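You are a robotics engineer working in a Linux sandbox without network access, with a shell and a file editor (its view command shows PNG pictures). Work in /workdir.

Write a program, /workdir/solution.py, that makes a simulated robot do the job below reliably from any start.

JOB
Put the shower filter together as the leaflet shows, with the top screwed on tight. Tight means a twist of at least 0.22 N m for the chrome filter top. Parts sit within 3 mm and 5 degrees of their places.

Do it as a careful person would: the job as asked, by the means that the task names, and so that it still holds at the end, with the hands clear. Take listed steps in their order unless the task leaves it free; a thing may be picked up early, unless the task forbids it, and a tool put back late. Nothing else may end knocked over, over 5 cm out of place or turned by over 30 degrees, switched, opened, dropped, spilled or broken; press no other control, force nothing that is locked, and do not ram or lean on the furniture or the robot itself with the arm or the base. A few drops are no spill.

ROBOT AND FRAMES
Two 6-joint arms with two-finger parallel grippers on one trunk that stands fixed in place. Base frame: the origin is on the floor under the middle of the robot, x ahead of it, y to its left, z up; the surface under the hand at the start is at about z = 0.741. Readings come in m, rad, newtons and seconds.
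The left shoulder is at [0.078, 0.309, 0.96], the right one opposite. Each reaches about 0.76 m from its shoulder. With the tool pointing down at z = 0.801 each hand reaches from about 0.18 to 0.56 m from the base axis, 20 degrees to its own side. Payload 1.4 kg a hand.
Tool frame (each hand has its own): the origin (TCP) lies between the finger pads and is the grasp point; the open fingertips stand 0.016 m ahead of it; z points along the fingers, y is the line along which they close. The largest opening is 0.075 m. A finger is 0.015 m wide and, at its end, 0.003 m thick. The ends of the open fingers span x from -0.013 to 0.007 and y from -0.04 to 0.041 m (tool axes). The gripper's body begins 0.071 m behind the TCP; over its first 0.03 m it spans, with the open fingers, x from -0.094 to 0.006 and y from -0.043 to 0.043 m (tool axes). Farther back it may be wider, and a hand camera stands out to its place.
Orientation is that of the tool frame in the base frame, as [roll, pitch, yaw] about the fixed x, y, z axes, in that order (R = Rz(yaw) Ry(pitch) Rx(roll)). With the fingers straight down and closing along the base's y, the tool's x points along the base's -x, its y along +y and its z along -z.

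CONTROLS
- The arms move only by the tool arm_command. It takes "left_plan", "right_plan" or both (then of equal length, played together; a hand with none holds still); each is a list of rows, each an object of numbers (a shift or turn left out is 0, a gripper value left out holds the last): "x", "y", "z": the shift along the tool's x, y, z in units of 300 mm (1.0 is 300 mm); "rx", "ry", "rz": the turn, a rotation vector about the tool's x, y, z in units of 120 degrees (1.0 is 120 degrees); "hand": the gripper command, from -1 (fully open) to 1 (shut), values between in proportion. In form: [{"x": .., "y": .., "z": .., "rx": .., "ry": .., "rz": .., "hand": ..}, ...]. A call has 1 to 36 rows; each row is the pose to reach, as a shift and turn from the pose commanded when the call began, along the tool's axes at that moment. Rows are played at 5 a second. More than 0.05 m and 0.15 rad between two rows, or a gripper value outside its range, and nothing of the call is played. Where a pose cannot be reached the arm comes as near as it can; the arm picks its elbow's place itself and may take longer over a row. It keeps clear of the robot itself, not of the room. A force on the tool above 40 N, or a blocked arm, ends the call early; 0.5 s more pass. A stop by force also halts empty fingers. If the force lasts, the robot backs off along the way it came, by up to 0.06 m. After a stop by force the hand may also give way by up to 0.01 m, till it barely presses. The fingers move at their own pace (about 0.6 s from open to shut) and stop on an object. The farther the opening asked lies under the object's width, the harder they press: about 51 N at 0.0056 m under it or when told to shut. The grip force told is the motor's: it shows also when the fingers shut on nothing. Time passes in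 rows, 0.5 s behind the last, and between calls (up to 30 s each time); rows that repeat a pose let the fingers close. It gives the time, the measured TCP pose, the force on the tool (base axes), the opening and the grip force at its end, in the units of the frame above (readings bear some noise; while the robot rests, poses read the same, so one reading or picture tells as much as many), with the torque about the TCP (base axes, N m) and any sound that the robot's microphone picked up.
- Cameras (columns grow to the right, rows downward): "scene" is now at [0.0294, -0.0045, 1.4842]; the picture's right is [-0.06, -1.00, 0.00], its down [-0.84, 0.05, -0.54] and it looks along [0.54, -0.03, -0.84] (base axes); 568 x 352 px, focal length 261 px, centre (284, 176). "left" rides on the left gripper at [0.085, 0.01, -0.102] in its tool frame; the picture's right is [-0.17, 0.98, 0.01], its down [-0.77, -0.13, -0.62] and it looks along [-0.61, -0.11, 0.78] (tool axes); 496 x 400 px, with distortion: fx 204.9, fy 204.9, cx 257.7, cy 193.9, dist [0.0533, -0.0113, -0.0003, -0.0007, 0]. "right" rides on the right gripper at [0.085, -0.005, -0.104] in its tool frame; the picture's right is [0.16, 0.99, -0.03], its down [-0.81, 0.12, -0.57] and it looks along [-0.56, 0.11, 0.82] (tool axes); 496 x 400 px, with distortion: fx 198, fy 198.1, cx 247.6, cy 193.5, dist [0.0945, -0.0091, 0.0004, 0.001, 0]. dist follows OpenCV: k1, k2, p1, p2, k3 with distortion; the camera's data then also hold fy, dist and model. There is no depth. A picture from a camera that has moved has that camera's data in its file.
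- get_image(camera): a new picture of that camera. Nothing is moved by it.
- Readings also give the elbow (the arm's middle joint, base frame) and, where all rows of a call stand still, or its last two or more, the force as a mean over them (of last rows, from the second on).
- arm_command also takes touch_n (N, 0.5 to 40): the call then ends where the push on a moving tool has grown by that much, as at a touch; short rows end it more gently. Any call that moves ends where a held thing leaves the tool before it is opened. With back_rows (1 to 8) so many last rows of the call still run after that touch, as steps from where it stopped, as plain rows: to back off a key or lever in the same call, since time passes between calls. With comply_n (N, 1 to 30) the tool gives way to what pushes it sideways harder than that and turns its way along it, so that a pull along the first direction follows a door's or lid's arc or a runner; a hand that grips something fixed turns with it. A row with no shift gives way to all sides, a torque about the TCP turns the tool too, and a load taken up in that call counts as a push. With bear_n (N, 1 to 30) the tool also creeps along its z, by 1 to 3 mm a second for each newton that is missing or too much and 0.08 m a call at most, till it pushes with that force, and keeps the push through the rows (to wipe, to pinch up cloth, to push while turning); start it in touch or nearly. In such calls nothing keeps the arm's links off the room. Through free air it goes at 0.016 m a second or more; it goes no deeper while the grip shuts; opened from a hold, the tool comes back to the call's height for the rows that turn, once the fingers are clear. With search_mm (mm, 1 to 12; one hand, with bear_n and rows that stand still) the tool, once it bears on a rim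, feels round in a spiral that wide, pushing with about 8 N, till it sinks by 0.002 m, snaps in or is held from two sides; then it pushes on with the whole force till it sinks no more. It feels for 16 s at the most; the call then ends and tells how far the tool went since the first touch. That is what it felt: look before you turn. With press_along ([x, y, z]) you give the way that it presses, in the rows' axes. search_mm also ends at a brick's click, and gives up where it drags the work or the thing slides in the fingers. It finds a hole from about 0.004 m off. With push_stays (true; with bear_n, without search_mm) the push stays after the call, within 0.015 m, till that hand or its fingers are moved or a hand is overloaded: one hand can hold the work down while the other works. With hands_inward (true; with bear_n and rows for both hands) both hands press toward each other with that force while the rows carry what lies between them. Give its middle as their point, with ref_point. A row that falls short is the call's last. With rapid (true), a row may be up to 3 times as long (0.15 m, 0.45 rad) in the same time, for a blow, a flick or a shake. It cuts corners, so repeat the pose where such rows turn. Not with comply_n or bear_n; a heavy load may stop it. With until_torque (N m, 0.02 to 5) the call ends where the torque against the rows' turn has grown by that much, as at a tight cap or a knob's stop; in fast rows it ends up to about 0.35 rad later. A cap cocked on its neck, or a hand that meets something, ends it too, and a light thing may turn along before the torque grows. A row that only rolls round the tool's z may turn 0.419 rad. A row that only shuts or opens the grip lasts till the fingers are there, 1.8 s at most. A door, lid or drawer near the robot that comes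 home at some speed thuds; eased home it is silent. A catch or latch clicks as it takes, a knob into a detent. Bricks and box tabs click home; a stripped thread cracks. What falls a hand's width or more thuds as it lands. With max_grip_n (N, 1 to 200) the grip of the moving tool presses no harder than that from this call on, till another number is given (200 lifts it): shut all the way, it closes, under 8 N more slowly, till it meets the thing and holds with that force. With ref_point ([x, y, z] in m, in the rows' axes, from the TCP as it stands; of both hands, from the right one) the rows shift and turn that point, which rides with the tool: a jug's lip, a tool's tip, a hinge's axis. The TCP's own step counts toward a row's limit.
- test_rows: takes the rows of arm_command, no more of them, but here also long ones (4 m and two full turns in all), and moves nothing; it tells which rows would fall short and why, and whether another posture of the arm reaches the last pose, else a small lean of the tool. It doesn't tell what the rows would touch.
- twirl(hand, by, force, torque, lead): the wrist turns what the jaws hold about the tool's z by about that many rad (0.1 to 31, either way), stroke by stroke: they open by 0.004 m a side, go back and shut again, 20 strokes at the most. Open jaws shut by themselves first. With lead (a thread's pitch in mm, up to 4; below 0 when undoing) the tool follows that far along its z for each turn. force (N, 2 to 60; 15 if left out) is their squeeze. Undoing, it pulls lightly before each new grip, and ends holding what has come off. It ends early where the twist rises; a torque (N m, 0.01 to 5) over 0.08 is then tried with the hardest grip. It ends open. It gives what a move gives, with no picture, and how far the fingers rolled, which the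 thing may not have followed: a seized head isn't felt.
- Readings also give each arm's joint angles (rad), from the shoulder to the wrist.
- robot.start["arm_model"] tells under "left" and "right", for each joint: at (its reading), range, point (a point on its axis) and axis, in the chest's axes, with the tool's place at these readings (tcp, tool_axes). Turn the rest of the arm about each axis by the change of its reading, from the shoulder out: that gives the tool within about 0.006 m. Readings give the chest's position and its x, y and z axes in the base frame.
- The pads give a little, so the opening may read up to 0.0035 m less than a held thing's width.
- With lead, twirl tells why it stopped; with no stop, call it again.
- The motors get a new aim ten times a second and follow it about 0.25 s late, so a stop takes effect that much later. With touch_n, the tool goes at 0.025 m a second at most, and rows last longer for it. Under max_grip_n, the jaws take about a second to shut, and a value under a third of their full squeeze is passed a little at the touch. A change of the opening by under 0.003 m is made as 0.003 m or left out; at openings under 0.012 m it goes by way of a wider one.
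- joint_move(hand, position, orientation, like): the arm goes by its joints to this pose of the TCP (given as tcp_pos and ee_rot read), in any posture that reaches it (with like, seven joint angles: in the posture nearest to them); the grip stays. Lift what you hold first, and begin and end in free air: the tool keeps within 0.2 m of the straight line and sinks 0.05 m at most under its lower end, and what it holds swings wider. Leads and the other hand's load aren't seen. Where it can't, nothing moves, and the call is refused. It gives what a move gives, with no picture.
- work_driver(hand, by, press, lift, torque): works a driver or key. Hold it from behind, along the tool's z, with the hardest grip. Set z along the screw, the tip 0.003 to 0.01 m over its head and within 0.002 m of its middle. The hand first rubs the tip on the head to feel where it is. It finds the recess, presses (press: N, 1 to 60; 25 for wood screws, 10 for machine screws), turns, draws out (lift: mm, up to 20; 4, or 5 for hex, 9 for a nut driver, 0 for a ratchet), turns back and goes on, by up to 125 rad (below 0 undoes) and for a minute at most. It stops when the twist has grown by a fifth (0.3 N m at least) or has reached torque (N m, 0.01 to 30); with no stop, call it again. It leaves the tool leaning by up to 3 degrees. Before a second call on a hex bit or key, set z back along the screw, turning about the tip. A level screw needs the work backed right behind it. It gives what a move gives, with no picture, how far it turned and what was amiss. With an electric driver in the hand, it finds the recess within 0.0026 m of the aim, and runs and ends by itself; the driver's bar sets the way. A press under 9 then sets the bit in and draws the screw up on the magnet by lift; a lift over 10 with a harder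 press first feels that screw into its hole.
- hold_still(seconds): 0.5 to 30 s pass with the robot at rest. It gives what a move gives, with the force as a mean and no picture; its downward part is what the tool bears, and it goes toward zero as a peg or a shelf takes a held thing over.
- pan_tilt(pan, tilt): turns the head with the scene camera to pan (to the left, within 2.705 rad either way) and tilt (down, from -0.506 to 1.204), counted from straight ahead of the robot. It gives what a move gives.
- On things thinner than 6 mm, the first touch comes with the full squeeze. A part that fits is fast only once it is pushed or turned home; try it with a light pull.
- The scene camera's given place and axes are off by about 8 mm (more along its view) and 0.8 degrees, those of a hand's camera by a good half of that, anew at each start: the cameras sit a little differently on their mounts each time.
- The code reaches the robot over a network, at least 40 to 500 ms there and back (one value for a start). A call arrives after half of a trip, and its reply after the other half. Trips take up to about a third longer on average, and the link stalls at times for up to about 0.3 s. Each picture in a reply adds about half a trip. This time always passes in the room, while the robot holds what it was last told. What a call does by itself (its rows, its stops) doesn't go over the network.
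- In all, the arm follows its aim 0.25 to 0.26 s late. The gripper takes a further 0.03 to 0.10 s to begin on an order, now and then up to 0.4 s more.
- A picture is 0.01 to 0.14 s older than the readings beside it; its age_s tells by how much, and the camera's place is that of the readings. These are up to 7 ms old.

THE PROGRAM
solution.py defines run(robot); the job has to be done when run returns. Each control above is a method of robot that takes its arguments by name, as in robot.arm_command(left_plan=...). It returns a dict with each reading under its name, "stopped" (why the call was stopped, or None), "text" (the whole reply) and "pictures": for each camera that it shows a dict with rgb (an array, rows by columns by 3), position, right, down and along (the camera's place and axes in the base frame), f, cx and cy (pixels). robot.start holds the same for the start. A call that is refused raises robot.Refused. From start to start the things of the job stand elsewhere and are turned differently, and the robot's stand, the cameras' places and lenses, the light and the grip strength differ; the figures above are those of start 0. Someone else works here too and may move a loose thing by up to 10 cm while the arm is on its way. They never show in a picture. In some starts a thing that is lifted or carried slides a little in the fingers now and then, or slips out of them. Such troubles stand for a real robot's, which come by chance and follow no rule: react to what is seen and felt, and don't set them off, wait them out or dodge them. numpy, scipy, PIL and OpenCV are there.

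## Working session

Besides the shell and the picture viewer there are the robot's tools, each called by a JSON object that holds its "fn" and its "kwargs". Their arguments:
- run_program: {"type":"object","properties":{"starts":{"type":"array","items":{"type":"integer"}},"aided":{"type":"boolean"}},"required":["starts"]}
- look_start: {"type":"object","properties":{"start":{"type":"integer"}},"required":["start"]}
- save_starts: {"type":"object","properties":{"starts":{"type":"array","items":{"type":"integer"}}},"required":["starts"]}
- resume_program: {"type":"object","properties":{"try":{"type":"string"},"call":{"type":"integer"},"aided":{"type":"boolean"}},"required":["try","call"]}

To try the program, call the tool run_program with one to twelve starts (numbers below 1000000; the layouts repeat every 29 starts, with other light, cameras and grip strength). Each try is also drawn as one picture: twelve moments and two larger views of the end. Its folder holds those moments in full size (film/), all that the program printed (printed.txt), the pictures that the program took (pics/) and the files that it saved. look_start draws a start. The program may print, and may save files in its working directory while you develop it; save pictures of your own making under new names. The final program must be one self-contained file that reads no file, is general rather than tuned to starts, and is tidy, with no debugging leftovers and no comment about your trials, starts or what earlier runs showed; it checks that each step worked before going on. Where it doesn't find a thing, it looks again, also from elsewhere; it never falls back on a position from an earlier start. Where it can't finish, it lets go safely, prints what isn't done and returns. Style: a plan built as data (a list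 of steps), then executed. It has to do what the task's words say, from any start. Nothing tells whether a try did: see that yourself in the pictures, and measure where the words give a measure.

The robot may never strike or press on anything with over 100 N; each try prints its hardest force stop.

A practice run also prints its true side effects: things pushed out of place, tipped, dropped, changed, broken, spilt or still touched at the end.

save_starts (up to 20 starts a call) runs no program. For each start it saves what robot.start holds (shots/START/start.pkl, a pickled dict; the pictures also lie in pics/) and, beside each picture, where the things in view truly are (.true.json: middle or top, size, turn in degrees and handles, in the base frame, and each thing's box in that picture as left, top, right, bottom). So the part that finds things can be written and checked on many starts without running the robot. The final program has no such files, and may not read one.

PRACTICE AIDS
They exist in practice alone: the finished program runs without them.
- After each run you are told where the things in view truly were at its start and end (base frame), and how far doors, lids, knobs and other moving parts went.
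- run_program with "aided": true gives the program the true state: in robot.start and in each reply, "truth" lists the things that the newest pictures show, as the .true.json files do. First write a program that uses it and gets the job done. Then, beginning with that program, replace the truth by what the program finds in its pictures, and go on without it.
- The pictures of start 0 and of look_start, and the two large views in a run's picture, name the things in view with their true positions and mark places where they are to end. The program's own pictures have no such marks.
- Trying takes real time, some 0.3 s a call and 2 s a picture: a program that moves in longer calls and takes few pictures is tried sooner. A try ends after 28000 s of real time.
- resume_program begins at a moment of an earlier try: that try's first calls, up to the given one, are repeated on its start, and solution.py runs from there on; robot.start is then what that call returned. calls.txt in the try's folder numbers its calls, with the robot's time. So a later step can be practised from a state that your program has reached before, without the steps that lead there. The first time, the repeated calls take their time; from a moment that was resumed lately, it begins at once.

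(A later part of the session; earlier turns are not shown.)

```bash
cd /workdir && cat src/d_leaflet.py src/e_arm.py
```

```text
# ---------------------------------------------------------------- the leaflet

# Places on the card, in mm right and up from the washer drawn in panel 2, and inks as shares of the paper's white.
CARD_PAPER = [(178, 88), (38, -144), (138, -144), (-44, 26), (34, 20), (122, 10), (202, 14)]
CARD_MARKS = [((-9, -3), "washer"), ((9, -3), "washer"), ((26, 59), "washer"), ((214, -130), "carbon")]
CARD_PANELS = [[(79, 5), (104, 59)], [(156, 16), (182, 59)], [(235, 19), (260, 59)]]
CARD_INKS = {"washer": (0.2, 0.32, 0.65), "mineral": (0.8, 0.4, 0.2), "cotton": (0.92, 0.92, 0.9),
             "carbon": (0.15, 0.15, 0.15), "paper": (1, 1, 1)}
CARD_LEAN, CARD_WASHER_HEIGHT = 0.52, 0.167


def cartridge_order(picture):
    """The cartridges of panels 3 to 5, or None where the card can't be read in this picture."""
    around = cv2.medianBlur(np.uint8(picture.image), 21)
    red, green, blue = np.moveaxis((picture.image + 10) / (around + 10.0), -1, 0)
    bluish = cv2.dilate(np.uint8((blue > 1.35 * red) & (blue > 1.15 * green)), np.ones((3, 5)))
    places = np.array(CARD_PAPER + [place for place, _ in CARD_MARKS] + sum(CARD_PANELS, [])) * MM
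    places = np.c_[np.zeros(len(places)), -places[:, 0], places[:, 1]]
    stances = np.array([places @ (turn(yaw * UP) @ turn([0, CARD_LEAN, 0])).T * size + nudge
                        for yaw in np.arange(-0.6, 0.6, 0.025) for size in np.arange(0.84, 1.17, 0.015)
                        for nudge in patch(3 * MM, 3 * MM, UPRIGHT[1], UP)])
    misfit = dict.fromkeys(itertools.permutations(CARTRIDGES), np.inf)
    for blob in cv2.connectedComponentsWithStats(bluish)[3][1:]:
        ray = picture.axes @ np.r_[(blob - picture.centre) / picture.focal, 1]
        washer = picture.eye + ray * (NOMINAL_TABLE + CARD_WASHER_HEIGHT - picture.eye[2]) / min(ray[2], -0.05)
        colours = sample(picture.image, picture.project(washer + stances))
        colours /= np.median(colours[:, :len(CARD_PAPER)], axis=1, keepdims=True) + 1
        for order in misfit:
            inks = ["paper"] * len(CARD_PAPER) + [ink for _, ink in CARD_MARKS] + list(np.repeat(order, 2))
            wrong = length(colours - [CARD_INKS[ink] for ink in inks]).clip(0, 0.7) ** 2
            misfit[order] = min(misfit[order], wrong.sum(1).min())
    best, second = sorted(misfit, key=misfit.get)[:2]
    return best if misfit[best] < 0.7 and misfit[second] > misfit[best] + 0.6 else None


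# ---------------------------------------------------------------- the arms

JOINTS = [0, 1, 3, 4, 5, 6]                             # the third of the seven readings is no joint
JOINT_MARGIN = np.array([0.05, 0.05, 0.25, 0.05, 0.05, 0.05])
JOINT_STIFFNESS = np.array([80.0, 80, 80, 10, 10, 10])  # N m / rad
JOINT_FRICTION = np.array([3, 18, 11, 7, 5, 5]) / 1000  # rad that a joint stays behind its command
WIDE = 0.075
STAND_FRONT, STAND_TOP = 0.167, 0.875

# How an arm differs from its readings: joint offsets, shift of its base, sag of four joints, seat of its camera.
OFFSETS, SHIFT, SAG, MOUNT = slice(0, 6), slice(6, 9), slice(9, 13), slice(13, 19)
FLAW_GUESS = np.r_[np.zeros(9), -0.035, 0.06, -0.07, -0.07, np.zeros(6)]
FLAW_DOUBT = np.r_[0.02, 0.03, 0.03, 0.05, 0.05, 0.06, [0.012] * 3, 0.02, [0.05] * 3, [0.0007] * 3, [0.004] * 3]
USUAL_LEVERS = np.array([-0.42, -0.22, 0, 0])

# One finger's outline as its camera sees it (tool axes, y from the pad), and the samples on each stretch of it.
FINGER = MM * np.array([[9.1, 20.2, -49.3], [8.1, 6.5, -14.1], [7.2, 2.3, 12.9], [7.2, 0, 14.2],
                        [-4.8, 0, 15.1], [-21.6, 0, -6.2], [-42.1, 0, -38.8]])
FINGER_SAMPLES = (12, 8, 2, 5, 8, 8)
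FINGER_ROOT = MM * np.array([[9, 27, -64], [9, 30, -90], [-60, 0, -70]])
JAW_MIDDLE = MM * np.array([0, 0.6, 0])
FINGERTIPS = MM * np.array([1, 0.6, 14.7])
PALM = MM * np.array(list(itertools.product((-94, -60, -25, 9), (-60, -30, 0, 30, 60), (-65, -110))), float)
CAMERA_BOX = MM * np.array(list(itertools.product((-24, 0, 24), (-24, 0, 24), (3, -22))), float)


def both_fingers(points, opening):
    return [(points + [0, opening / 2, 0]) * [1, side, 1] + JAW_MIDDLE for side in (1, -1)]


def finger_outlines(opening):
    points, tangents = [], []
    for side, corners in zip((1, -1), both_fingers(FINGER, opening)):
        for a, b, count in zip(corners, corners[1:], FINGER_SAMPLES):
            points.append(a + (np.arange(count)[:, None] + 0.5) / count * (b - a))
            tangents.append(np.tile(side * unit(b - a), (count, 1)))
    return np.vstack(points), np.vstack(tangents)


def lean_around(axis):
    """How the tool leans when this line, given in its axes, is upright."""
    return np.arctan2(-axis[0], -axis[2])


class Load:
    """A part in the fingers, with its pose in the tool's axes."""

    def __init__(self, name, width, *poses):
        self.name, self.width = name, width
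        self.squash = 1.0  # its size in the grip, as a share of its own
        self.note(*poses)

    def note(self, base, axes, place, tool):
        self.base, self.axes = (base - place) @ tool, tool.T @ axes

    @property
    def lean(self):
        return lean_around(self.axes[:, 2])

    def centre(self):
        """The closing pads bring it to their middle and square it up between them."""
        self.base[1] = JAW_MIDDLE[1]
        self.axes = turn(np.cross(self.axes[:, 2], unit(self.axes[:, 2] * [1, 0, 1]))) @ self.axes

    def pose(self, place, tool):
        return place + tool @ self.base, tool @ self.axes


class Arm:
    """One arm. Poses given to it and by it are true ones; joint angles are as the motors read them."""

    def __init__(self, robot, hand):
        self.robot, self.hand = robot, hand
        self.side = 1 if hand == "left" else -1
        model, chest = robot.start["arm_model"][hand], np.array(robot.start["chest position"])
        self.zero = np.array(model["at"])[JOINTS]
        self.limits = np.array(model["range"])[JOINTS].T + [JOINT_MARGIN, -JOINT_MARGIN]
        self.pivots = np.array(model["point"])[JOINTS] + chest
        self.hinges = unit(np.array(model["axis"])[JOINTS])
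        self.zero_pose = np.array(model["tcp"]) + chest, frame(model["tool_axes"])
        self.flaws = FLAW_GUESS.copy()
        self.play = np.zeros(6)  # what the latest picture shows of the joints beyond those flaws
        self.told_mount = self.mount = self.white = None
        self.trim = np.zeros(3)  # what is added to a command against the joints' friction
        self.load = None
        self.take(robot.start)
        self.command = self.chain(self.joints)[:2]

    def take(self, reply):
        pose = reply[self.hand + "_tcp_pos"], Rotation.from_euler("xyz", reply[self.hand + "_ee_rot"]).as_matrix()
        self.joints = self.solve(*pose, np.array(reply[self.hand + "_joint angles"])[JOINTS], free=True)[0]
        self.opening = reply[self.hand + "_opening"]
        self.torque = np.array(reply[self.hand + "_torque"])

    # kinematics

    def chain(self, joints):
        """The tool's place and axes, then each joint's axis and a point on it."""
        rotation, shift, hinges, pivots = np.eye(3), np.zeros(3), [], []
        for hinge, pivot, angle in zip(self.hinges, self.pivots, joints - self.zero):
            hinges.append(rotation @ hinge)
            pivots.append(rotation @ pivot + shift)
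            rotation = rotation @ turn(hinge * angle)
            shift = pivots[-1] - rotation @ pivot
        return rotation @ self.zero_pose[0] + shift, rotation @ self.zero_pose[1], np.array(hinges), np.array(pivots)

    def levers(self, joints):
        """How far the tool rises for each radian of each joint."""
        place, _, hinges, pivots = self.chain(joints)
        return np.cross(hinges, place - pivots)[:, 2]

    def solve(self, place, axes, joints, free=False):
        """The joint angles nearest to a pose, and whether they reach it; at a limit, the axes give way."""
        low, high = (-np.inf, np.inf) if free else self.limits
        for _ in range(40):
            at, facing, hinges, pivots = self.chain(joints)
            error = np.r_[place - at, 0.05 * turn_vector(axes @ facing.T)]
            slope = np.c_[np.cross(hinges, at - pivots), 0.05 * hinges]
            for _ in range(3):
                step = np.linalg.solve(slope @ slope.T + (2e-5 + 0.02 * length(error)) * np.eye(6), slope @ error)
                slope[(joints <= low) & (step < 0) | (joints >= high) & (step > 0)] = 0
            if abs(step).max() < 2e-5:
                break
            joints = (joints + step * min(1, 0.4 / abs(step).max())).clip(low, high)
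        return joints, length(error) < 0.2 * MM

    def sag_levers(self, joints):
        return self.levers(joints)[1:5] - USUAL_LEVERS

    def misreading(self, joints):
        return self.flaws[OFFSETS] + self.play + np.r_[0, self.flaws[SAG] * self.sag_levers(joints), 0]

    def true_chain(self, joints):
        place, axes, hinges, pivots = self.chain(joints + self.misreading(joints))
        return place + self.flaws[SHIFT], axes, hinges, pivots + self.flaws[SHIFT]

    def pose(self):
        return self.true_chain(self.joints)[:2]

    def heading(self, place):
        """The direction in which this arm stretches out to a place."""
        x, y, _ = place - self.pivots[0]
        return np.arctan2(y, x)

    def posture(self, place, axes):
        """The readings nearest to a true pose, and whether they reach it."""
        joints = self.solve(place, axes, np.array([self.heading(place), 0.6, 1.5, 0.5, 1.57, 0]))[0]
        for _ in range(3):
            read, true = self.chain(joints), self.true_chain(joints)
            joints, reached = self.solve(read[0] + place - true[0], axes @ true[1].T @ read[1], joints)
        return joints, reached

    def reaches(self, place, axes):
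        """Whether the hand gets to a pose, clear of the robot's own stand."""
        joints, reached = self.posture(place, axes)
        place, axes = self.chain(joints)[:2]
        x, _, z = (place + self.hull(WIDE) @ axes.T).T
        return reached and not ((x < STAND_FRONT) & (z < STAND_TOP)).any()

    def camera(self, place, axes):
        shift, twist = self.flaws[MOUNT].reshape(2, 3)
        return place + axes @ (turn(twist) @ self.mount[0] + shift), axes @ turn(twist) @ self.mount[1]

    def hull(self, opening):
        """Points on the fingers, the palm and the camera, in tool axes."""
        return np.vstack([finger_outlines(opening)[0], *both_fingers(FINGER_ROOT, opening), PALM,
                          self.mount[0] + CAMERA_BOX @ self.mount[1].T])

    # seeing

    def photograph(self):
        """A picture from the hand, placed where the camera truly is."""
        picture = Picture(self.robot.get_image(camera=self.hand)["pictures"][self.hand])
        if self.mount is None:
            self.white = picture.white
            self.find_mount(picture)
        picture.white = self.white
        axes = picture.axes @ self.told_mount[1].T
        self.joints = self.solve(picture.eye - axes @ self.told_mount[0], axes, self.joints, free=True)[0]
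        picture.eye, picture.axes = self.camera(*self.pose())
        self.hide_in(picture)
        return picture

    def hide_in(self, picture):
        place, axes = self.pose()
        for piece in (FINGER[1:], np.vstack([FINGER[[0, 1, -1]], FINGER_ROOT])):
            for finger in both_fingers(piece, self.opening):
                picture.hide(place + finger @ axes.T)
        picture.hide(place + PALM @ axes.T)

    def find_mount(self, picture):
        """Measure how the camera sits on the hand from the outline of the open fingers."""
        place, axes = self.chain(self.joints)[:2]
        self.told_mount = (picture.eye - place) @ axes, axes.T @ picture.axes
        points, tangents = finger_outlines(self.opening)
        move = picture.fit_points(place + points @ axes.T, tangents @ axes.T, picture.eye,
                                  np.diag(np.repeat([0.008, 0.016], 3)), (12, 8, 4, 2, 1.5, 1.5), -np.ones(3) / 3)[0]
        back = turn(-move[3:])
        self.mount = (picture.eye - back @ move[:3] - place) @ axes, axes.T @ back @ picture.axes

    # moving

    def send(self, poses, opening=None, **options):
        """Play poses, given as the motors read them."""
        for first in range(0, len(poses), 36):
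            rows, (origin, facing) = [], self.command
            for place, axes in poses[first:first + 36]:
                values = np.r_[(place - origin) @ facing / 0.3, turn_vector(facing.T @ axes) / np.radians(120)]
                rows.append(dict(zip(("x", "y", "z", "rx", "ry", "rz"), values.tolist())))
                if opening is not None:
                    rows[-1]["hand"] = float(np.clip(1 - 2 * opening / WIDE, -1, 1))
            reply = self.robot.arm_command(**{self.hand + "_plan": rows}, **options)
            self.take(reply)
            stopped = reply["stopped"] or "out of reach" in reply["text"] and "a pose is out of reach"
            self.command = self.chain(self.joints)[:2] if stopped else (place, axes)
            if self.load and self.opening < self.load.width - 6 * MM:
                stopped, self.load = f"the {self.load.name} slipped out of the fingers", None
            if stopped:
                raise Setback(stopped)

    def follow(self, postures, pace=0.025, rest=1):
        """Go through postures, at most pace metres a row."""
        poses, (origin, facing) = [], self.command
        for joints in postures:
            place, axes = self.chain(joints)[:2]
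            twist = turn_vector(facing.T @ axes)
            rows = int(max(length(place - origin) / pace, length(twist) / 0.14)) + 1
            poses += [(origin + (place - origin) * k / rows, facing @ turn(twist * k / rows)) for k in range(1, rows + 1)]
            origin, facing = place, axes
        self.send(poses + poses[-1:] * rest)

    def move(self, place, axes, pace=0.01):
        self.follow([self.posture(place + self.trim, axes)[0]], pace)

    def add_trim(self, change):
        self.trim = (self.trim + change).clip(-0.016, 0.016)

    def reach(self, place, axes, within=1.5 * MM, tries=1, pace=0.008):
        """Move to a pose, taking up what the soft joints fall short by; gives what is still missing."""
        for _ in range(tries):
            self.move(place, axes, pace)
            missing = place - self.pose()[0]
            self.add_trim(0.85 * missing)
            if (abs(missing) < within).all():
                break
        return missing

    def swoop(self, place, axes):
        """Come down to a pose from above and aside, so that friction holds each joint back the same way each time."""
        aside = turn(self.heading(place) * UP)[:, 1]
        path = [(30, 12), (30, 12), (22, 7), (15, 2.5), (7.5, 0), (0, 0)]
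        path = [place + self.trim + (up * UP + out * aside) * MM for up, out in path]
        self.follow([self.posture(point, axes)[0] for point in path], pace=0.02)

    def sink(self, depth, pace):
        """Go on straight down from the commanded pose."""
        place, axes = self.true_chain(self.joints + self.lag())[:2]
        self.follow([self.posture(place - depth * UP, axes)[0]], pace)

    def rise(self, height):
        """Go straight up, with each joint's friction taken up first."""
        place, axes = self.pose()
        goal = self.posture(place + height * UP, axes)[0]
        lead = JOINT_FRICTION * ((goal - self.joints) / 0.005).clip(-1, 1)
        self.follow([self.joints + lead, goal + lead], pace=0.008)

    def bearing(self, joints, force):
        """The posture to command for the tool to stay in this one and press straight down with a force."""
        return joints - force * self.levers(joints) / JOINT_STIFFNESS

    def lag(self):
        """How far each joint is behind its command."""
        return self.solve(*self.command, self.joints, free=True)[0] - self.joints

    def roll(self, place, axes, angle, force=0):
        """From a pose, turn the tool about its z while pressing down with a force; gives the new axes."""
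        way = [axes @ turn(by * UP) for by in np.linspace(0, angle, 2 + int(abs(angle) / 0.13))[1:]]
        self.follow([self.bearing(self.posture(place, turned)[0], force) for turned in way], pace=0.008, rest=0)
        return way[-1]

    def twist(self):
        """The torque that the tool exerts about its z."""
        return -self.torque @ self.chain(self.joints)[1][:, 2]

    def relax(self):
        """Stop pressing on whatever the hand bears on."""
        with suppress(Setback):
            self.follow([self.joints], pace=0.008)

    def open(self, opening=WIDE):
        self.load = None
        self.send([self.command] * 3, opening)

    def shut(self, squeeze):
        """Close gently, as fast fingers can shoot a round part away, and then squeeze."""
        self.send([self.command] * 5, 0, max_grip_n=min(squeeze, 6))
        for _ in range(5):
            before = self.opening
            self.send([self.command] * 2)
            if abs(self.opening - before) < 0.4 * MM:
                break
        self.send([self.command] * 2, 0, max_grip_n=squeeze)

    def rest_pose(self):
        return np.array([0.27, self.side * 0.42, 0.97]), tool_axes(self.side * 0.5, 0.15)

    def reset(self):
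        """Go to the rest pose by the joints, which also makes the commanded pose known."""
        place, axes = self.rest_pose()
        try:
            self.take(self.robot.joint_move(hand=self.hand, position=place.tolist(),
                                            orientation=Rotation.from_matrix(axes).as_euler("xyz").tolist()))
            self.command = place, axes
        except self.robot.Refused:
            self.move(place, axes, pace=0.025)
```

```bash
cd /workdir && cat src/f_world.py
```

```text
# ---------------------------------------------------------------- what is where

TILE = 0.05
TILES = np.array([(x, y, 0) for x in np.arange(0.26, 0.69, TILE) for y in np.arange(-0.5, 0.51, TILE)])
TRAY_FLOOR, TRAY_RIM = 6.2 * MM, 13.1 * MM
SLACK = 0.008       # how far from its known place a part may show
JOINT_PLAY = 0.003  # rad, anew in each picture
KEPT = [0, 1, 2, 3, 4]  # a round part's turn about its own axis tells nothing


@dataclass(eq=False)
class Spot:
    """Where a part stands or lies until something moves it."""
    base: np.ndarray
    axes: np.ndarray
    level: float  # its likely height over the table
    doubt: float  # of that height
    seen: int = 0  # in so many pictures

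    @property
    def tilt(self):
        return tilt_of(self.axes)


class Sighting:
    """A match, kept in the camera's axes."""

    def __init__(self, spot, part, match, picture, scale):
        self.spot, self.trust = spot, 1.0
        ray = (match.base - picture.eye) @ picture.axes
        plumb, askew = (UP, 1) if spot.tilt else (match.axes[:, 2], 0.015)
        self.ray, self.axis = ray / scale, plumb @ picture.axes
        pixel = length(ray) / picture.focal[0]
        stretch = ray * (0.004 + (0.6 if part.tint else 0.2) * pixel / (part.shape.radius * MM))
        both = block_diag(picture.axes, picture.axes)
        self.noise = both.T @ match.spread @ both + block_diag(
            np.outer(stretch, stretch) + (0.4 * pixel) ** 2 * UPRIGHT, askew ** 2 * UPRIGHT)


class World:
    """The parts' places and size, the table's height and the arms' flaws, all fitted to the pictures so far."""

    def __init__(self, arms):
        self.arms, self.parts = arms, dict(PARTS)
        self.scale, self.table = 1.02, NOMINAL_TABLE
        self.spots, self.views = {}, []

    def size(self, nominal):
        return nominal * self.scale * MM

    def new_spot(self, name, base, axes=UPRIGHT):
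        """The foot stands on the table. The others start in trays, but once moved may be anywhere."""
        if tilt_of(axes) > 0.11:
            spot = Spot(base, axes, self.size(self.parts[name].shape.drop(tilt_of(axes))), 6 * MM)
        elif name != "foot" and any(name in sightings for _, _, sightings in self.views):
            spot = Spot(base, UPRIGHT, TRAY_FLOOR, 6 * MM)
        else:
            spot = Spot(base, UPRIGHT, {"foot": 0, "washer": TRAY_RIM}.get(name, TRAY_FLOOR), 0.5 * MM)
        self.spots[name] = spot

    def obstacles(self, but=None):
        """The parts as upright cylinders around them: the middle of the upper face, and the radius."""
        for name, spot in self.spots.items():
            if name != but:
                points = spot.base + self.size(self.parts[name].shape.hull) @ spot.axes.T
                middle = points[:, :2].mean(0)
                yield np.r_[middle, points[:, 2].max()], length(points[:, :2] - middle).max()

    def room(self, points, but=None):
        """The least distance of these points from the parts."""
        return min((np.maximum(length((points - top)[:, :2]) - radius, points[:, 2] - top[2]).min()
                    for top, radius in self.obstacles(but)), default=1)

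    def headroom(self, points):
        """How far these points could sink before one of them comes near a part or a tray."""
        floor = np.full(len(points), self.table + TRAY_RIM)
        for top, radius in self.obstacles():
            floor = np.maximum(floor, top[2] * (length((points - top)[:, :2]) < radius + 0.018))
        return (points[:, 2] - floor).min()

    def look(self, arm, wanted=()):
        """Take a picture and learn from it. Gives the names of the parts in it, and the picture.

        Wanted parts that aren't where they were are sought all over the table.
        """
        picture, sightings = arm.photograph(), {}
        for other in self.arms:
            if other is not arm and picture.shows(other.pose()[0]):
                other.hide_in(picture)
        if arm.load:
            self.check_load(arm, picture)
        clear = picture.clear.copy()
        earlier = sum(view[0] is arm for view in self.views)
        slack = max(0.032 / (1 + earlier), SLACK)
        for name, part in self.parts.items():
            match = self.track(name, picture, slack, arm)
            if not match and name in wanted:
                match = self.scan(name, [picture], slack, 0.75)
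            if match:
                picture.hide(part.shape.outline(match.base, match.axes, self.scale, picture.eye)[0])
                if not sightings:
                    self.views.append((arm, arm.joints, sightings))
                sightings[name] = Sighting(self.spots[name], part, match, picture, self.scale)
                self.spots[name].seen += 1
                if earlier < 2:
                    self.adjust(picture)
        if sightings:
            self.adjust(picture)
        picture.clear = clear
        return set(sightings), picture

    def track(self, name, picture, slack, arm):
        """The match of a part that is still where it was, or None."""
        part, spot = self.parts[name], self.spots.get(name)
        if not spot or not picture.shows(spot.base):
            return None
        enough = 0.35 if part.tint else 0.55
        if spot.tilt or part.mark and length(spot.base - arm.pose()[0]) < 0.07:  # in its own shade or the hand's
            part, enough = part.colourless(), 0.45
        poses = [(spot.base, turn(yaw * UP) @ spot.axes) for yaw in ((-0.1, 0, 0.1) if spot.tilt else (0,))]
        match = picture.search(part, self.scale, poses, 1.5 * slack, slack)
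        if spot.tilt and match.merit > enough:
            spot.axes = match.axes
        return match if match.merit > enough else None

    def resting(self, name, match, slack):
        """Whether a match has the part on the table or a tray, and not inside another part."""
        shape = self.parts[name].shape
        height = match.base[2] - self.size(shape.drop(tilt_of(match.axes))) - self.table
        return abs(height - TRAY_FLOOR) < 0.012 + slack and self.room(match.base[None], name) > self.size(shape.radius) / 3

    def scan(self, name, pictures, slack, enough):
        """Seek a standing part all over the table and note where it is; gives its match, or None."""
        best, tiles = None, TILES + (self.table + TRAY_FLOOR) * UP
        for picture in pictures:
            poses = [(tile, UPRIGHT) for tile in tiles if picture.shows(tile) and unit(picture.eye - tile)[2] > 0.4]
            match = poses and picture.search(self.parts[name], self.scale, poses, TILE / 2, slack)
            if match and self.resting(name, match, slack + SLACK):
                merit = match.merit * (1 if match.shown > 0.75 and tilt_of(match.axes) < 0.1 + 2 * slack else 0.7)
                if merit > enough:
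                    best, enough = match, merit
        if best:
            self.new_spot(name, best.base)
        return best

    def changes(self, before, after):
        """The few places on the table where two pictures from the head differ most."""
        change = np.log((after.image + 20) / (before.image + 20))
        change = length(cv2.GaussianBlur(change, (0, 0), 1.2) - cv2.GaussianBlur(change, (0, 0), 30))
        places = np.array([(x, y, self.table + 0.025) for x in np.arange(0.2, 0.72, 0.01) for y in np.arange(-0.48, 0.48, 0.01)])
        strength = sample(cv2.GaussianBlur(change, (0, 0), 5), after.project(places))
        for _ in range(3):
            place = places[strength.argmax()]
            if strength.max() > 0.09:
                yield place
            strength[length(places - place) < 0.06] = 0

    def identify(self, name, place, pictures):
        """A part's likeliest pose near a place, however it lies: its mean merit in the pictures, and its best match."""
        part, leads, found = replace(self.parts[name], tumbled=True), [], []
        middle = self.size(np.average([z for _, z in part.shape.rings], weights=[r for r, _ in part.shape.rings]))
        for picture, tilt in itertools.product(pictures, np.radians(range(0, part.most_tilt + 1, 10))):
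            yaws = np.linspace(0, 2 * np.pi, 1 + int(36 * np.sin(tilt)), endpoint=False)
            stances = [turn(yaw * UP) @ turn([0, tilt, 0]) for yaw in yaws]
            height = self.table + self.size(part.shape.drop(tilt) + 3)
            poses = [(np.r_[place[:2] - middle * axes[:2, 2], height], axes) for axes in stances]
            leads.append(picture.search(part, self.scale, poses, 0.035, 0))
        for lead in sorted(leads, key=lambda lead: -lead.merit * self.resting(name, lead, SLACK))[:12]:
            matches = [picture.search(part, self.scale, [(lead.base, lead.axes)], SLACK, SLACK) for picture in pictures]
            merits = [match.merit * self.resting(name, match, SLACK / 2) for match in matches]
            found.append((np.mean(merits), matches[np.argmax(merits)]))
        return max(found, key=lambda entry: entry[0], default=(0, None))

    def hide(self, names, picture):
        for name, spot in self.spots.items():
            if name in names and picture.shows(spot.base):
                picture.hide(self.parts[name].shape.outline(spot.base, spot.axes, self.scale, picture.eye)[0])

    def check_load(self, arm, picture):
        """Measure how the load sits in the fingers: it can slide along the pads and swing between them."""
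        load, (place, tool), clear = arm.load, arm.pose(), picture.clear.copy()
        part, scale = self.parts[load.name].colourless(), self.scale * load.squash
        pivot, (base, axes) = place - 5 * MM * tool[:, 0], load.pose(place, tool)
        if not part.shape.solids:  # the stack shows through it, and from close by drowns its lower rim
            if self.room(base[None]) < 0.02:
                return
            self.hide(["foot"], picture)
        doubt = block_diag(0.15 * MM * tool.T, tool.T * [[0.002], [0.01], [0.002]])
        doubt[4, :3] = np.cross(doubt[4, 3:], base - pivot)
        shifts, leads = patch((14 if part.shape.solids else 8) * MM, MM, tool[:, 0], tool[:, 2]), []
        for angle in np.arange(-0.8, 0.81, 0.05):
            swing = turn(angle * tool[:, 1])
            swung = pivot + swing @ (base - pivot)
            merits = picture.merit(part, swung, swing @ axes, scale, shifts) - 10 * length(shifts)
            leads.append((merits.max() - 0.2 * abs(angle), swung + shifts[merits.argmax()], swing @ axes))
        stayed, moved = (picture.best_fit(part, scale, some, doubt) for some in ([(1, base, axes)], leads))
        margin = 0.12 + min(length(moved.axes[:, 2] - axes[:, 2]), 0.2)
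        match = moved if moved.merit > stayed.merit + margin else stayed
        if match.merit > 0.45:
            load.note(match.base, match.axes, place, tool)
        picture.clear = clear
        if part.shape.solids:
            picture.hide(part.shape.outline(*load.pose(place, tool), scale, picture.eye)[0])

    def load_from_aside(self, arm, picture):
        """Where the base of an arm's load is, as the other hand's picture shows it."""
        load, (base, axes) = arm.load, arm.load.pose(*arm.pose())
        part, scale = PARTS[load.name].colourless(), self.scale * load.squash
        if part.crispness > 0.6:
            match = picture.search(part, scale, [(base + z * MM * UP, axes) for z in range(-6, 7, 2)], 7 * MM, 0)
            return match.base if match.merit > 0.25 else base
        self.hide(["foot"], picture)  # a faint outline is only shifted, as it would take on any edges near it
        shifts = patch(6 * MM, 0.5 * MM, unit(np.cross(UP, base - picture.eye)), UP)
        return base + shifts[(picture.merit(part, base, axes, scale, shifts) - 35 * length(shifts)).argmax()]

    def equations(self, arm, joints, sightings, columns):
        """For one picture: what its sightings miss by, how that changes with the unknowns, and their noise."""
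        place, axes, hinges, pivots = arm.true_chain(joints)
        eye, facing = arm.camera(place, axes)
        both, levers = block_diag(facing, facing)[KEPT], arm.sag_levers(joints)[:, None]
        misses, slopes, noises = [], np.zeros((len(sightings), 5, columns[None].stop)), []
        for slope, sighting in zip(slopes, sightings.values()):
            ray = facing @ sighting.ray
            base = eye + self.scale * ray
            by_joint = np.c_[np.cross(hinges, base - pivots), hinges]
            by_mount = np.block([[axes.T, 0 * axes], [np.cross(axes.T, base - place), axes.T]])
            slope[:, columns[arm]] = np.vstack([by_joint, np.eye(3, 6), levers * by_joint[1:5], by_mount]).T[KEPT]
            slope[:3, columns[sighting.spot]] = -UPRIGHT
            slope[:3, columns[None].start] = ray
            misses.append(np.r_[sighting.spot.base - base, levelling(facing @ sighting.axis)][KEPT])
            noises.append(both @ sighting.noise @ both.T / sighting.trust)
        return np.concatenate(misses), np.vstack(slopes), noises

    def adjust(self, picture):
        """Refit everything by robust least squares, and put the latest picture's camera in its place."""
        spots = list(dict.fromkeys(s.spot for _, _, sightings in self.views for s in sightings.values()))
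        ends = np.cumsum([0] + [len(FLAW_GUESS)] * len(self.arms) + [3] * len(spots) + [2])
        columns = {key: slice(a, b) for key, a, b in zip([*self.arms, *spots, None], ends, ends[1:])}
        unknown = np.eye(ends[-1])
        for arm in self.arms:
            arm.play = np.zeros(6)
        for _ in range(3):
            priors = [(unknown[-2], 1.02 - self.scale, 0.05), (unknown[-1], NOMINAL_TABLE - self.table, 0.006)]
            for arm in self.arms:
                priors += zip(unknown[columns[arm]], FLAW_GUESS - arm.flaws, FLAW_DOUBT)
            for spot in spots:
                miss = self.table + spot.level - spot.base[2]
                priors.append((unknown[columns[spot]][2] - unknown[-1], miss, spot.doubt))
            slope, miss, doubt = map(np.array, zip(*priors))
            normal, pull, pictures = slope.T / doubt ** 2 @ slope, slope.T / doubt ** 2 @ miss, []
            for arm, joints, sightings in self.views:
                miss, slope, noises = self.equations(arm, joints, sightings, columns)
                by_play = slope[:, columns[arm]][:, OFFSETS] * JOINT_PLAY
                weight = np.linalg.inv(block_diag(*noises) + by_play @ by_play.T)
                normal, pull = normal + slope.T @ weight @ slope, pull + slope.T @ weight @ miss
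                pictures.append((sightings, miss, slope, noises, weight))
            change = np.linalg.solve(normal, pull)
            for sightings, miss, slope, noises, weight in pictures:
                strain = weight @ (miss - slope @ change)
                for sighting, noise, own in zip(sightings.values(), noises, strain.reshape(-1, 5)):
                    sighting.trust = 1 / (1 + (own @ noise @ own / sighting.trust / 15) ** 2)
            for each in self.arms:
                each.flaws = each.flaws + change[columns[each]]
            for spot in spots:
                spot.base = spot.base + change[columns[spot]]
            self.scale, self.table = self.scale + change[-2], self.table + change[-1]
        arm.play = JOINT_PLAY * by_play.T @ strain
        picture.eye, picture.axes = arm.camera(*arm.pose())
```

```bash
cd /workdir && sed -n 1,330p src/g_job.py
```

```text
# ---------------------------------------------------------------- the job

# Where the left hand looks from (the right one mirrors it): x, y, z, heading, lean.
LOOKOUTS = [(0.39, 0.20, 0.97, -0.15, 0.05), (0.42, 0.08, 0.94, 0.45, 0.15),
            (0.44, 0.31, 0.94, -0.70, 0.10), (0.35, 0.14, 0.93, -0.30, 0.35)]
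FAR_LOOKOUTS = [(0.30, 0.08, 0.97, -0.7, 0.0), (0.33, 0.36, 0.97, 0.2, 0.0), (0.50, 0.15, 0.93, -0.3, 0.3)]
CLOSE_VIEWS = [(-0.8, 0.35), (0, 0), (0.8, 0.35), (0, 0.55), (0.5, 0.55), (-0.5, 0.55), (0.8, 0), (-0.8, 0)]  # swing, lean
MOST_LEAN = (-0.55, 0.85)  # before the palm or the camera meets the table
GRIP_LEANS = (*MOST_LEAN, -0.3, 0, 0.2, 0.35, 0.5, 0.65)
LEAN_COSTS = [(-3.2, 140), (-0.55, 13), (0.05, 8), (0.35, 0), (0.85, 4), (3.2, 120)]  # once the part is upright
WORK_SPOTS = [(0.325, 0), (0.31, 0), (0.31, 0.03), (0.31, -0.03), (0.29, 0)]
SPARE_SPOTS = [(0.31, 0.15), (0.325, 0.11), (0.31, 0.2), (0.31, -0.15)]
CLEARANCE = 0.026     # over things on the way, most of which a rising arm lags by
FINGER_ROOM = 0.016   # how much wider than a part the fingers open
STROKE = 3.0          # rad
PRESS = 20            # N on the top, so that the foot doesn't turn along on the table
SNUG = 0.17           # N m as read, more than it takes to turn the top freely
TILT = 0.72           # of the filter between the two hands
TIGHT = 0.5           # N m as read, of which up to 0.15 is the wrist's own friction
WRISTS_STIFFNESS = 6  # N m / rad, one hand against the other


class Job:
    def __init__(self, robot):
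        self.robot = robot
        self.left, self.right = self.arms = Arm(robot, "left"), Arm(robot, "right")
        self.busy = self.left  # the arm that may be over the table
        self.world = World(self.arms)
        self.panels = {2: "washer", 6: "shell", 7: "top"}
        self.levels = {}  # of the parts that are on the foot, mm over its base
        self.setbacks = 0  # in the present step
        self.before = None  # the table as the head saw it before this step
        self.last_touch = None  # where a part was last taken up or put down

    # getting about

    def other(self, arm):
        return self.right if arm is self.left else self.left

    def travel(self, arm, place, axes):
        """Go to a pose, over whatever is on the way, with the other arm out of the way."""
        self.park(self.other(arm))
        self.busy = arm
        self.cross(arm, place, axes)

    def park(self, arm):
        if length(arm.pose()[0] - arm.rest_pose()[0]) > 0.06:
            try:
                self.cross(arm, *arm.rest_pose())
            except Setback:
                arm.reset()

    def cross(self, arm, place, axes):
        """Swing an arm to a pose, clear of what stands on the way; a load is carried low."""
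        hull, origin, goal = arm.hull(arm.opening), arm.pose()[0], arm.posture(place, axes)[0]
        if arm.load:
            around = self.world.size(self.world.parts[arm.load.name].shape.hull)
            hull = np.vstack([hull, arm.load.base + around @ arm.load.axes.T])
        steps = np.arange(2 + int(max(length(place - origin) / 0.022, abs(goal - arm.joints).max() / 0.13)))
        way = [arm.true_chain(joints)[:2] for joints in np.linspace(arm.joints, goal, len(steps))]
        needed = np.array([at[2] + CLEARANCE - self.world.headroom(at + hull @ tool.T) for at, tool in way])
        heights = (needed - 0.03 * (abs(steps - steps[:, None]) - 1).clip(0)).max(1)
        heights = heights.clip(min(origin[2], place[2]) if arm.load else [max(at[2], place[2]) for at, _ in way])
        arm.follow([arm.posture(np.r_[at[:2], z], tool)[0] for (at, tool), z in zip(way, heights)] + [goal])
        arm.trim = np.array([0, 0, -4 * MM])

    def glance(self, arm, place, axes, wanted=()):
        """Look from a pose; gives the picture with the known parts left out."""
        self.travel(arm, place, axes)
        picture = self.world.look(arm, wanted)[1]
        self.world.hide(PARTS, picture)
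        return picture

    def search(self, names, lookouts, thorough=False):
        """Look for parts from one place after another, until they are found or, if thorough, from all."""
        arms, pictures = sorted(self.arms, key=lambda arm: arm is not self.busy), []
        for arm, (x, y, z, heading, lean) in itertools.product(arms, lookouts):
            missing = [name for name in names if name not in self.world.spots]
            if missing or thorough:
                pose = np.array([x, arm.side * y, z]), tool_axes(arm.side * heading, lean)
                pictures.append(self.glance(arm, *pose, missing))
        return pictures

    def overview(self):
        for arm in self.arms:
            self.park(arm)
        return Picture(self.robot.get_image(camera="scene")["pictures"]["scene"])

    def take_stock(self):
        if not self.setbacks:
            self.before, self.last_touch = self.overview(), None

    def likely_places(self):
        """Where a part may be that went astray in this step."""
        if self.last_touch is not None:
            yield self.last_touch
        if self.before is not None:
            yield from self.world.changes(self.before, self.overview())

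    def views_of(self, place, wanted=()):
        """Pictures of a place on the table from three sides."""
        arm = min(self.arms, key=lambda arm: length(place - arm.pivots[0]))
        stances = [tool_axes(arm.heading(place) + swing, lean) for swing, lean in CLOSE_VIEWS]
        poses = [(np.r_[place[:2], self.world.table + 0.025] - axes @ [0.035, 0, 0.135], axes) for axes in stances]
        return [self.glance(arm, *pose, wanted) for pose in [pose for pose in poses if arm.reaches(*pose)][:3]]

    def trace(self, name):
        """Find a part that was dropped, moved or turned over."""
        enough, best = 0.4, None
        for place in self.likely_places():
            merit, match = self.world.identify(name, place, self.views_of(place))
            if merit > enough:
                enough, best = merit, match
            if merit > 0.75:
                break
        if best:
            self.world.new_spot(name, best.base, best.axes)

    def spot(self, name):
        """Where a part is; if that isn't known, it is sought."""
        spots = self.world.spots
        if name not in spots:
            self.trace(name)
        pictures = self.search([name], LOOKOUTS[:3]) + self.search([name], FAR_LOOKOUTS)
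        if name not in spots and not self.world.scan(name, pictures, SLACK, 0.45):
            raise Setback(f"the {name} is nowhere to be seen")
        return spots[name]

    def watch(self, arm, name):
        """Look at a part that should be before the hand; it is a setback if it has gone from there."""
        before = self.world.spots[name].base
        seen, picture = self.world.look(arm, [name])
        if name not in seen:
            self.last_touch = self.world.spots.pop(name).base
        if name not in seen or length(self.world.spots[name].base - before) > 0.015:
            raise Setback(f"the {name} is no longer where it was")
        return picture

    # handling one part

    def holder(self, name):
        return next((arm for arm in self.arms if arm.load and arm.load.name == name), None)

    def opening_for(self, name):
        return np.clip(self.world.size(self.world.parts[name].width) + FINGER_ROOM, 0.05, WIDE)

    def grip_place(self, name, axes):
        """Where the tool has to be to grip a part with these axes."""
        spot, level = self.world.spots[name], PARTS[name].fingertips
        if name == "washer" and spot.base[2] < self.world.table + TRAY_RIM - 3.5 * MM:
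            level = -1  # it is off its ribs, so the fingertips have to graze what it lies on
        elif name != "washer" and self.setbacks > 1:
            level += 3  # clear of a tray's rim
        corner = 6 * abs(axes[2, 0])  # a leaning fingertip's corner is this much lower than its middle
        return spot.base + (level * spot.axes[:, 2] + (corner - 9 * min(1 - spot.axes[2, 2], 1)) * UP) * MM - axes @ FINGERTIPS

    def choose_grip(self, name):
        """The arm and tool axes that reach a part, square to it and with room around the hand."""
        spot, choices = self.spot(name), []
        favourite = 0.7 * np.sin(2 * self.setbacks)  # what failed isn't tried in the same way
        for arm, swing, lean in itertools.product(self.arms, np.arange(-1.8, 1.9, 0.2), GRIP_LEANS):
            axes = tool_axes(arm.heading(spot.base) + swing, lean)
            place, axis = self.grip_place(name, axes), spot.axes[:, 2] @ axes
            room = self.world.room(place + arm.hull(self.opening_for(name)) @ axes.T, but=name)
            cost = (max(0, 12 - room / MM) + 2 * abs(swing - favourite) + 10 * length(spot.base - arm.pivots[0])
                    + 60 * abs(axis[1]) + np.interp(lean_around(axis), *zip(*LEAN_COSTS)))
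            choices.append((cost, arm, place, axes))
        for _, arm, place, axes in sorted(choices, key=lambda choice: choice[0]):
            beyond = 0.012 * unit(place - arm.pivots[0])
            if all(arm.reaches(place + shift, axes) for shift in (0, beyond, beyond + 0.05 * UP)):
                return arm, axes
        raise Setback(f"the {name} is out of reach")

    def close_in(self, arm, place, axes):
        """Bring the open fingers around something, the last of the way in a step of its own."""
        away = arm.pose()[0] - place
        if length(away) > 10 * MM:
            arm.reach(place + 6 * MM * unit(away), axes)
        if length(away) > 2 * MM and length(arm.reach(place, axes, within=1.2 * MM, tries=3)) > 6 * MM:
            raise Setback(f"something is in the way of the {arm.hand} fingers")

    def grip(self, arm, width, squeeze):
        """Shut the fingers on something of this nominal width."""
        arm.shut(squeeze)
        if not -6 * MM < arm.opening - self.world.size(width) < 3 * MM:
            raise Setback(f"the {arm.hand} fingers didn't get the hold they should")

    def lift(self, name):
        """Grip a part and lift it a little; gives the arm that has it."""
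        arm, axes = self.choose_grip(name)
        part, spot = self.world.parts[name], self.world.spots[name]
        top = spot.base[2] + self.world.size(part.shape.hull @ spot.axes[2]).max()
        over = (top - (self.grip_place(name, axes) + axes @ FINGERTIPS)[2] + 2 * MM) * UP
        self.travel(arm, self.grip_place(name, axes) + over + 0.035 * UP + 0.03 * unit(axes[:, 0] * [1, 1, 0]), axes)
        self.watch(arm, name)
        arm.reach(self.grip_place(name, axes) + over + 0.008 * UP, axes, 3 * MM, tries=2)
        self.watch(arm, name)
        arm.open(self.opening_for(name))
        self.close_in(arm, self.grip_place(name, axes), axes)
        self.watch(arm, name)
        self.grip(arm, part.width, part.squeeze)
        spot = self.world.spots.pop(name)
        load = arm.load = Load(name, arm.opening, spot.base, spot.axes, *arm.pose())
        load.centre()
        self.last_touch = spot.base
        if name == "washer":  # the rubber gives, which would make it seem farther off than it is
            picture, (base, stance) = arm.photograph(), load.pose(*arm.pose())
            match = picture.search(part, self.world.scale, [(base, stance)], 3 * MM, 4 * MM)
            load.squash = np.clip(length(base - picture.eye) / length(match.base - picture.eye), 0.95, 1)
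        arm.rise(0.02)
        self.world.look(arm)
        return arm

    def pick(self, name):
        """Gives an arm that has this part in a grip fit to hold it upright; a fallen part is stood up first."""
        for _ in range(4):
            arm = self.holder(name) or self.lift(name)
            if 0.1 < arm.load.lean < 0.8:
                return arm
            self.put(arm, SPARE_SPOTS)
        raise Setback(f"the {name} won't stand")

    def upright_at(self, arm, base):
        """The tool's pose that stands its load there, as nearly upright as the hand can lean."""
        axes = tool_axes(arm.heading(base), np.mean(MOST_LEAN))
        change = levelling(axes @ arm.load.axes[:, 2])
        tilt = max(length(change) - np.ptp(MOST_LEAN) / 2, 0)
        axes = turn(change - tilt * unit(change)) @ axes
        return base + self.world.size(self.world.parts[arm.load.name].shape.drop(tilt)) * UP - axes @ arm.load.base, axes

    def let_go(self, arm):
        """Open the fingers; where a rim around them is in the way, come up out of it first."""
        width = arm.opening
        arm.relax()
        arm.open()
        if arm.opening < WIDE - 10 * MM:
            arm.open(width + 2 * MM)
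            arm.rise(0.01)
            arm.open()

    def put(self, arm, places):
        """Put the load down on the first of some places that is free and in reach."""
        base = max((np.array([x, arm.side * y, self.world.table]) for x, y in places), key=lambda base: (
            arm.reaches(*self.upright_at(arm, base)), min(self.world.room(base[None]), 0.06)))
        self.travel(arm, *self.upright_at(arm, base + 0.025 * UP))
        self.world.look(arm)
        arm.reach(*self.upright_at(arm, base + 0.01 * UP))
        arm.move(*self.upright_at(arm, base - 0.004 * UP), pace=0.003)
        self.let_go(arm)
        self.last_touch = base

    def stand(self, arm):
        """Put the foot where both hands reach it, and see that it stays."""
        self.put(arm, WORK_SPOTS)
        self.world.new_spot("foot", self.last_touch)
        self.inspect("foot")

    def stand_up_filter(self):
        if self.spot("foot").tilt:
            self.put(self.lift("foot"), WORK_SPOTS + SPARE_SPOTS)
            raise Setback("the filter had fallen over")

    def inspect(self, name):
        """Look at a part from its side."""
        base, arm = self.spot(name).base, self.busy
        heading = np.clip(arm.heading(base) - 0.25 * arm.side, -1.3, 1.3)
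        place, axes = base + turn(heading * UP) @ [-0.065, 0, 0.095], tool_axes(heading, 0.5)
        self.travel(arm, place if arm.reaches(place, axes) else place + 0.03 * UP, axes)
        return self.watch(arm, name)

    # building the stack

    def on_rod(self, level):
        spot = self.spot("foot")
        if spot.tilt:
            self.last_touch = self.world.spots.pop("foot").base
            raise Setback("the foot doesn't stand")
        return spot.base + self.world.size(level) * UP

    def seat(self, name):
        """The level at which a part comes to rest."""
        below = [level + PARTS[other].shape.height for other, level in self.levels.items() if other != name]
        if name == "top":
            return TOP_LOOSE
        return min(below) if name == "shell" else max(below, default=CUP_FLOOR)

    def note_level(self, name, level):
        """From now on the foot is known by its outline with this part on it, or with no level, without it."""
        self.levels = {other: at for other, at in {**self.levels, name: level}.items() if at is not None}
        shape = PARTS["foot"].shape
        for other, at in self.levels.items():
            shape = shape.carrying(PARTS[other].shape, at)
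        bands = tuple(self.levels[other] + 11 for other in CARTRIDGES if "shell" in self.levels)
        self.world.parts["foot"] = replace(
            PARTS["foot"], shape=shape, crispness=0.4, width=54, fingertips=48, bands=bands)

    def level_seen(self, name, expected):
        """The level at which a part shows on the rod, or None."""
        self.note_level(name, expected)
        try:
            self.world.new_spot("foot", self.on_rod(0))
            picture, rises = self.inspect("foot"), np.arange(-8, ROD_TIP + 1 - expected, 0.5)
        finally:
            self.note_level(name, None)
        merits = picture.merit(PARTS[name], self.on_rod(expected), UPRIGHT, self.world.scale,
                               self.world.size(rises)[:, None] * UP)
        if merits.max() > 0.3:
            self.note_level(name, expected + rises[merits.argmax()])
        return self.levels.get(name)

    def gap_seen(self, picture, base, level):
        """The way from a load's base to a level of the rod, true across the line of sight; and that line."""
        near = np.diag(np.repeat([MM, 0.01], 3))
        foot = picture.fit(self.world.parts["foot"], self.on_rod(0), UPRIGHT, self.world.scale, near)
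        goal = foot.base + self.world.size(level) * foot.axes[:, 2] if foot.merit > 0.55 else self.on_rod(level)
        return goal - base, base - picture.eye

    def gap(self, arm, level):
        """That way from both hands' cameras, which see the rod from two sides."""
        picture = self.world.look(arm)[1]
        own, own_ray = self.gap_seen(picture, arm.load.pose(*arm.pose())[0], level)
        picture = self.watch(self.other(arm), "foot")
        gap, ray = self.gap_seen(picture, self.world.load_from_aside(arm, picture), level)
        across = np.cross(UP, own_ray)
        return gap + ray * ((own - gap) @ across) / (ray @ across)

    def shifted(self, arm, shift):
        return self.upright_at(arm, arm.load.pose(*arm.pose())[0] + shift)

    def align(self, arm, level):
```

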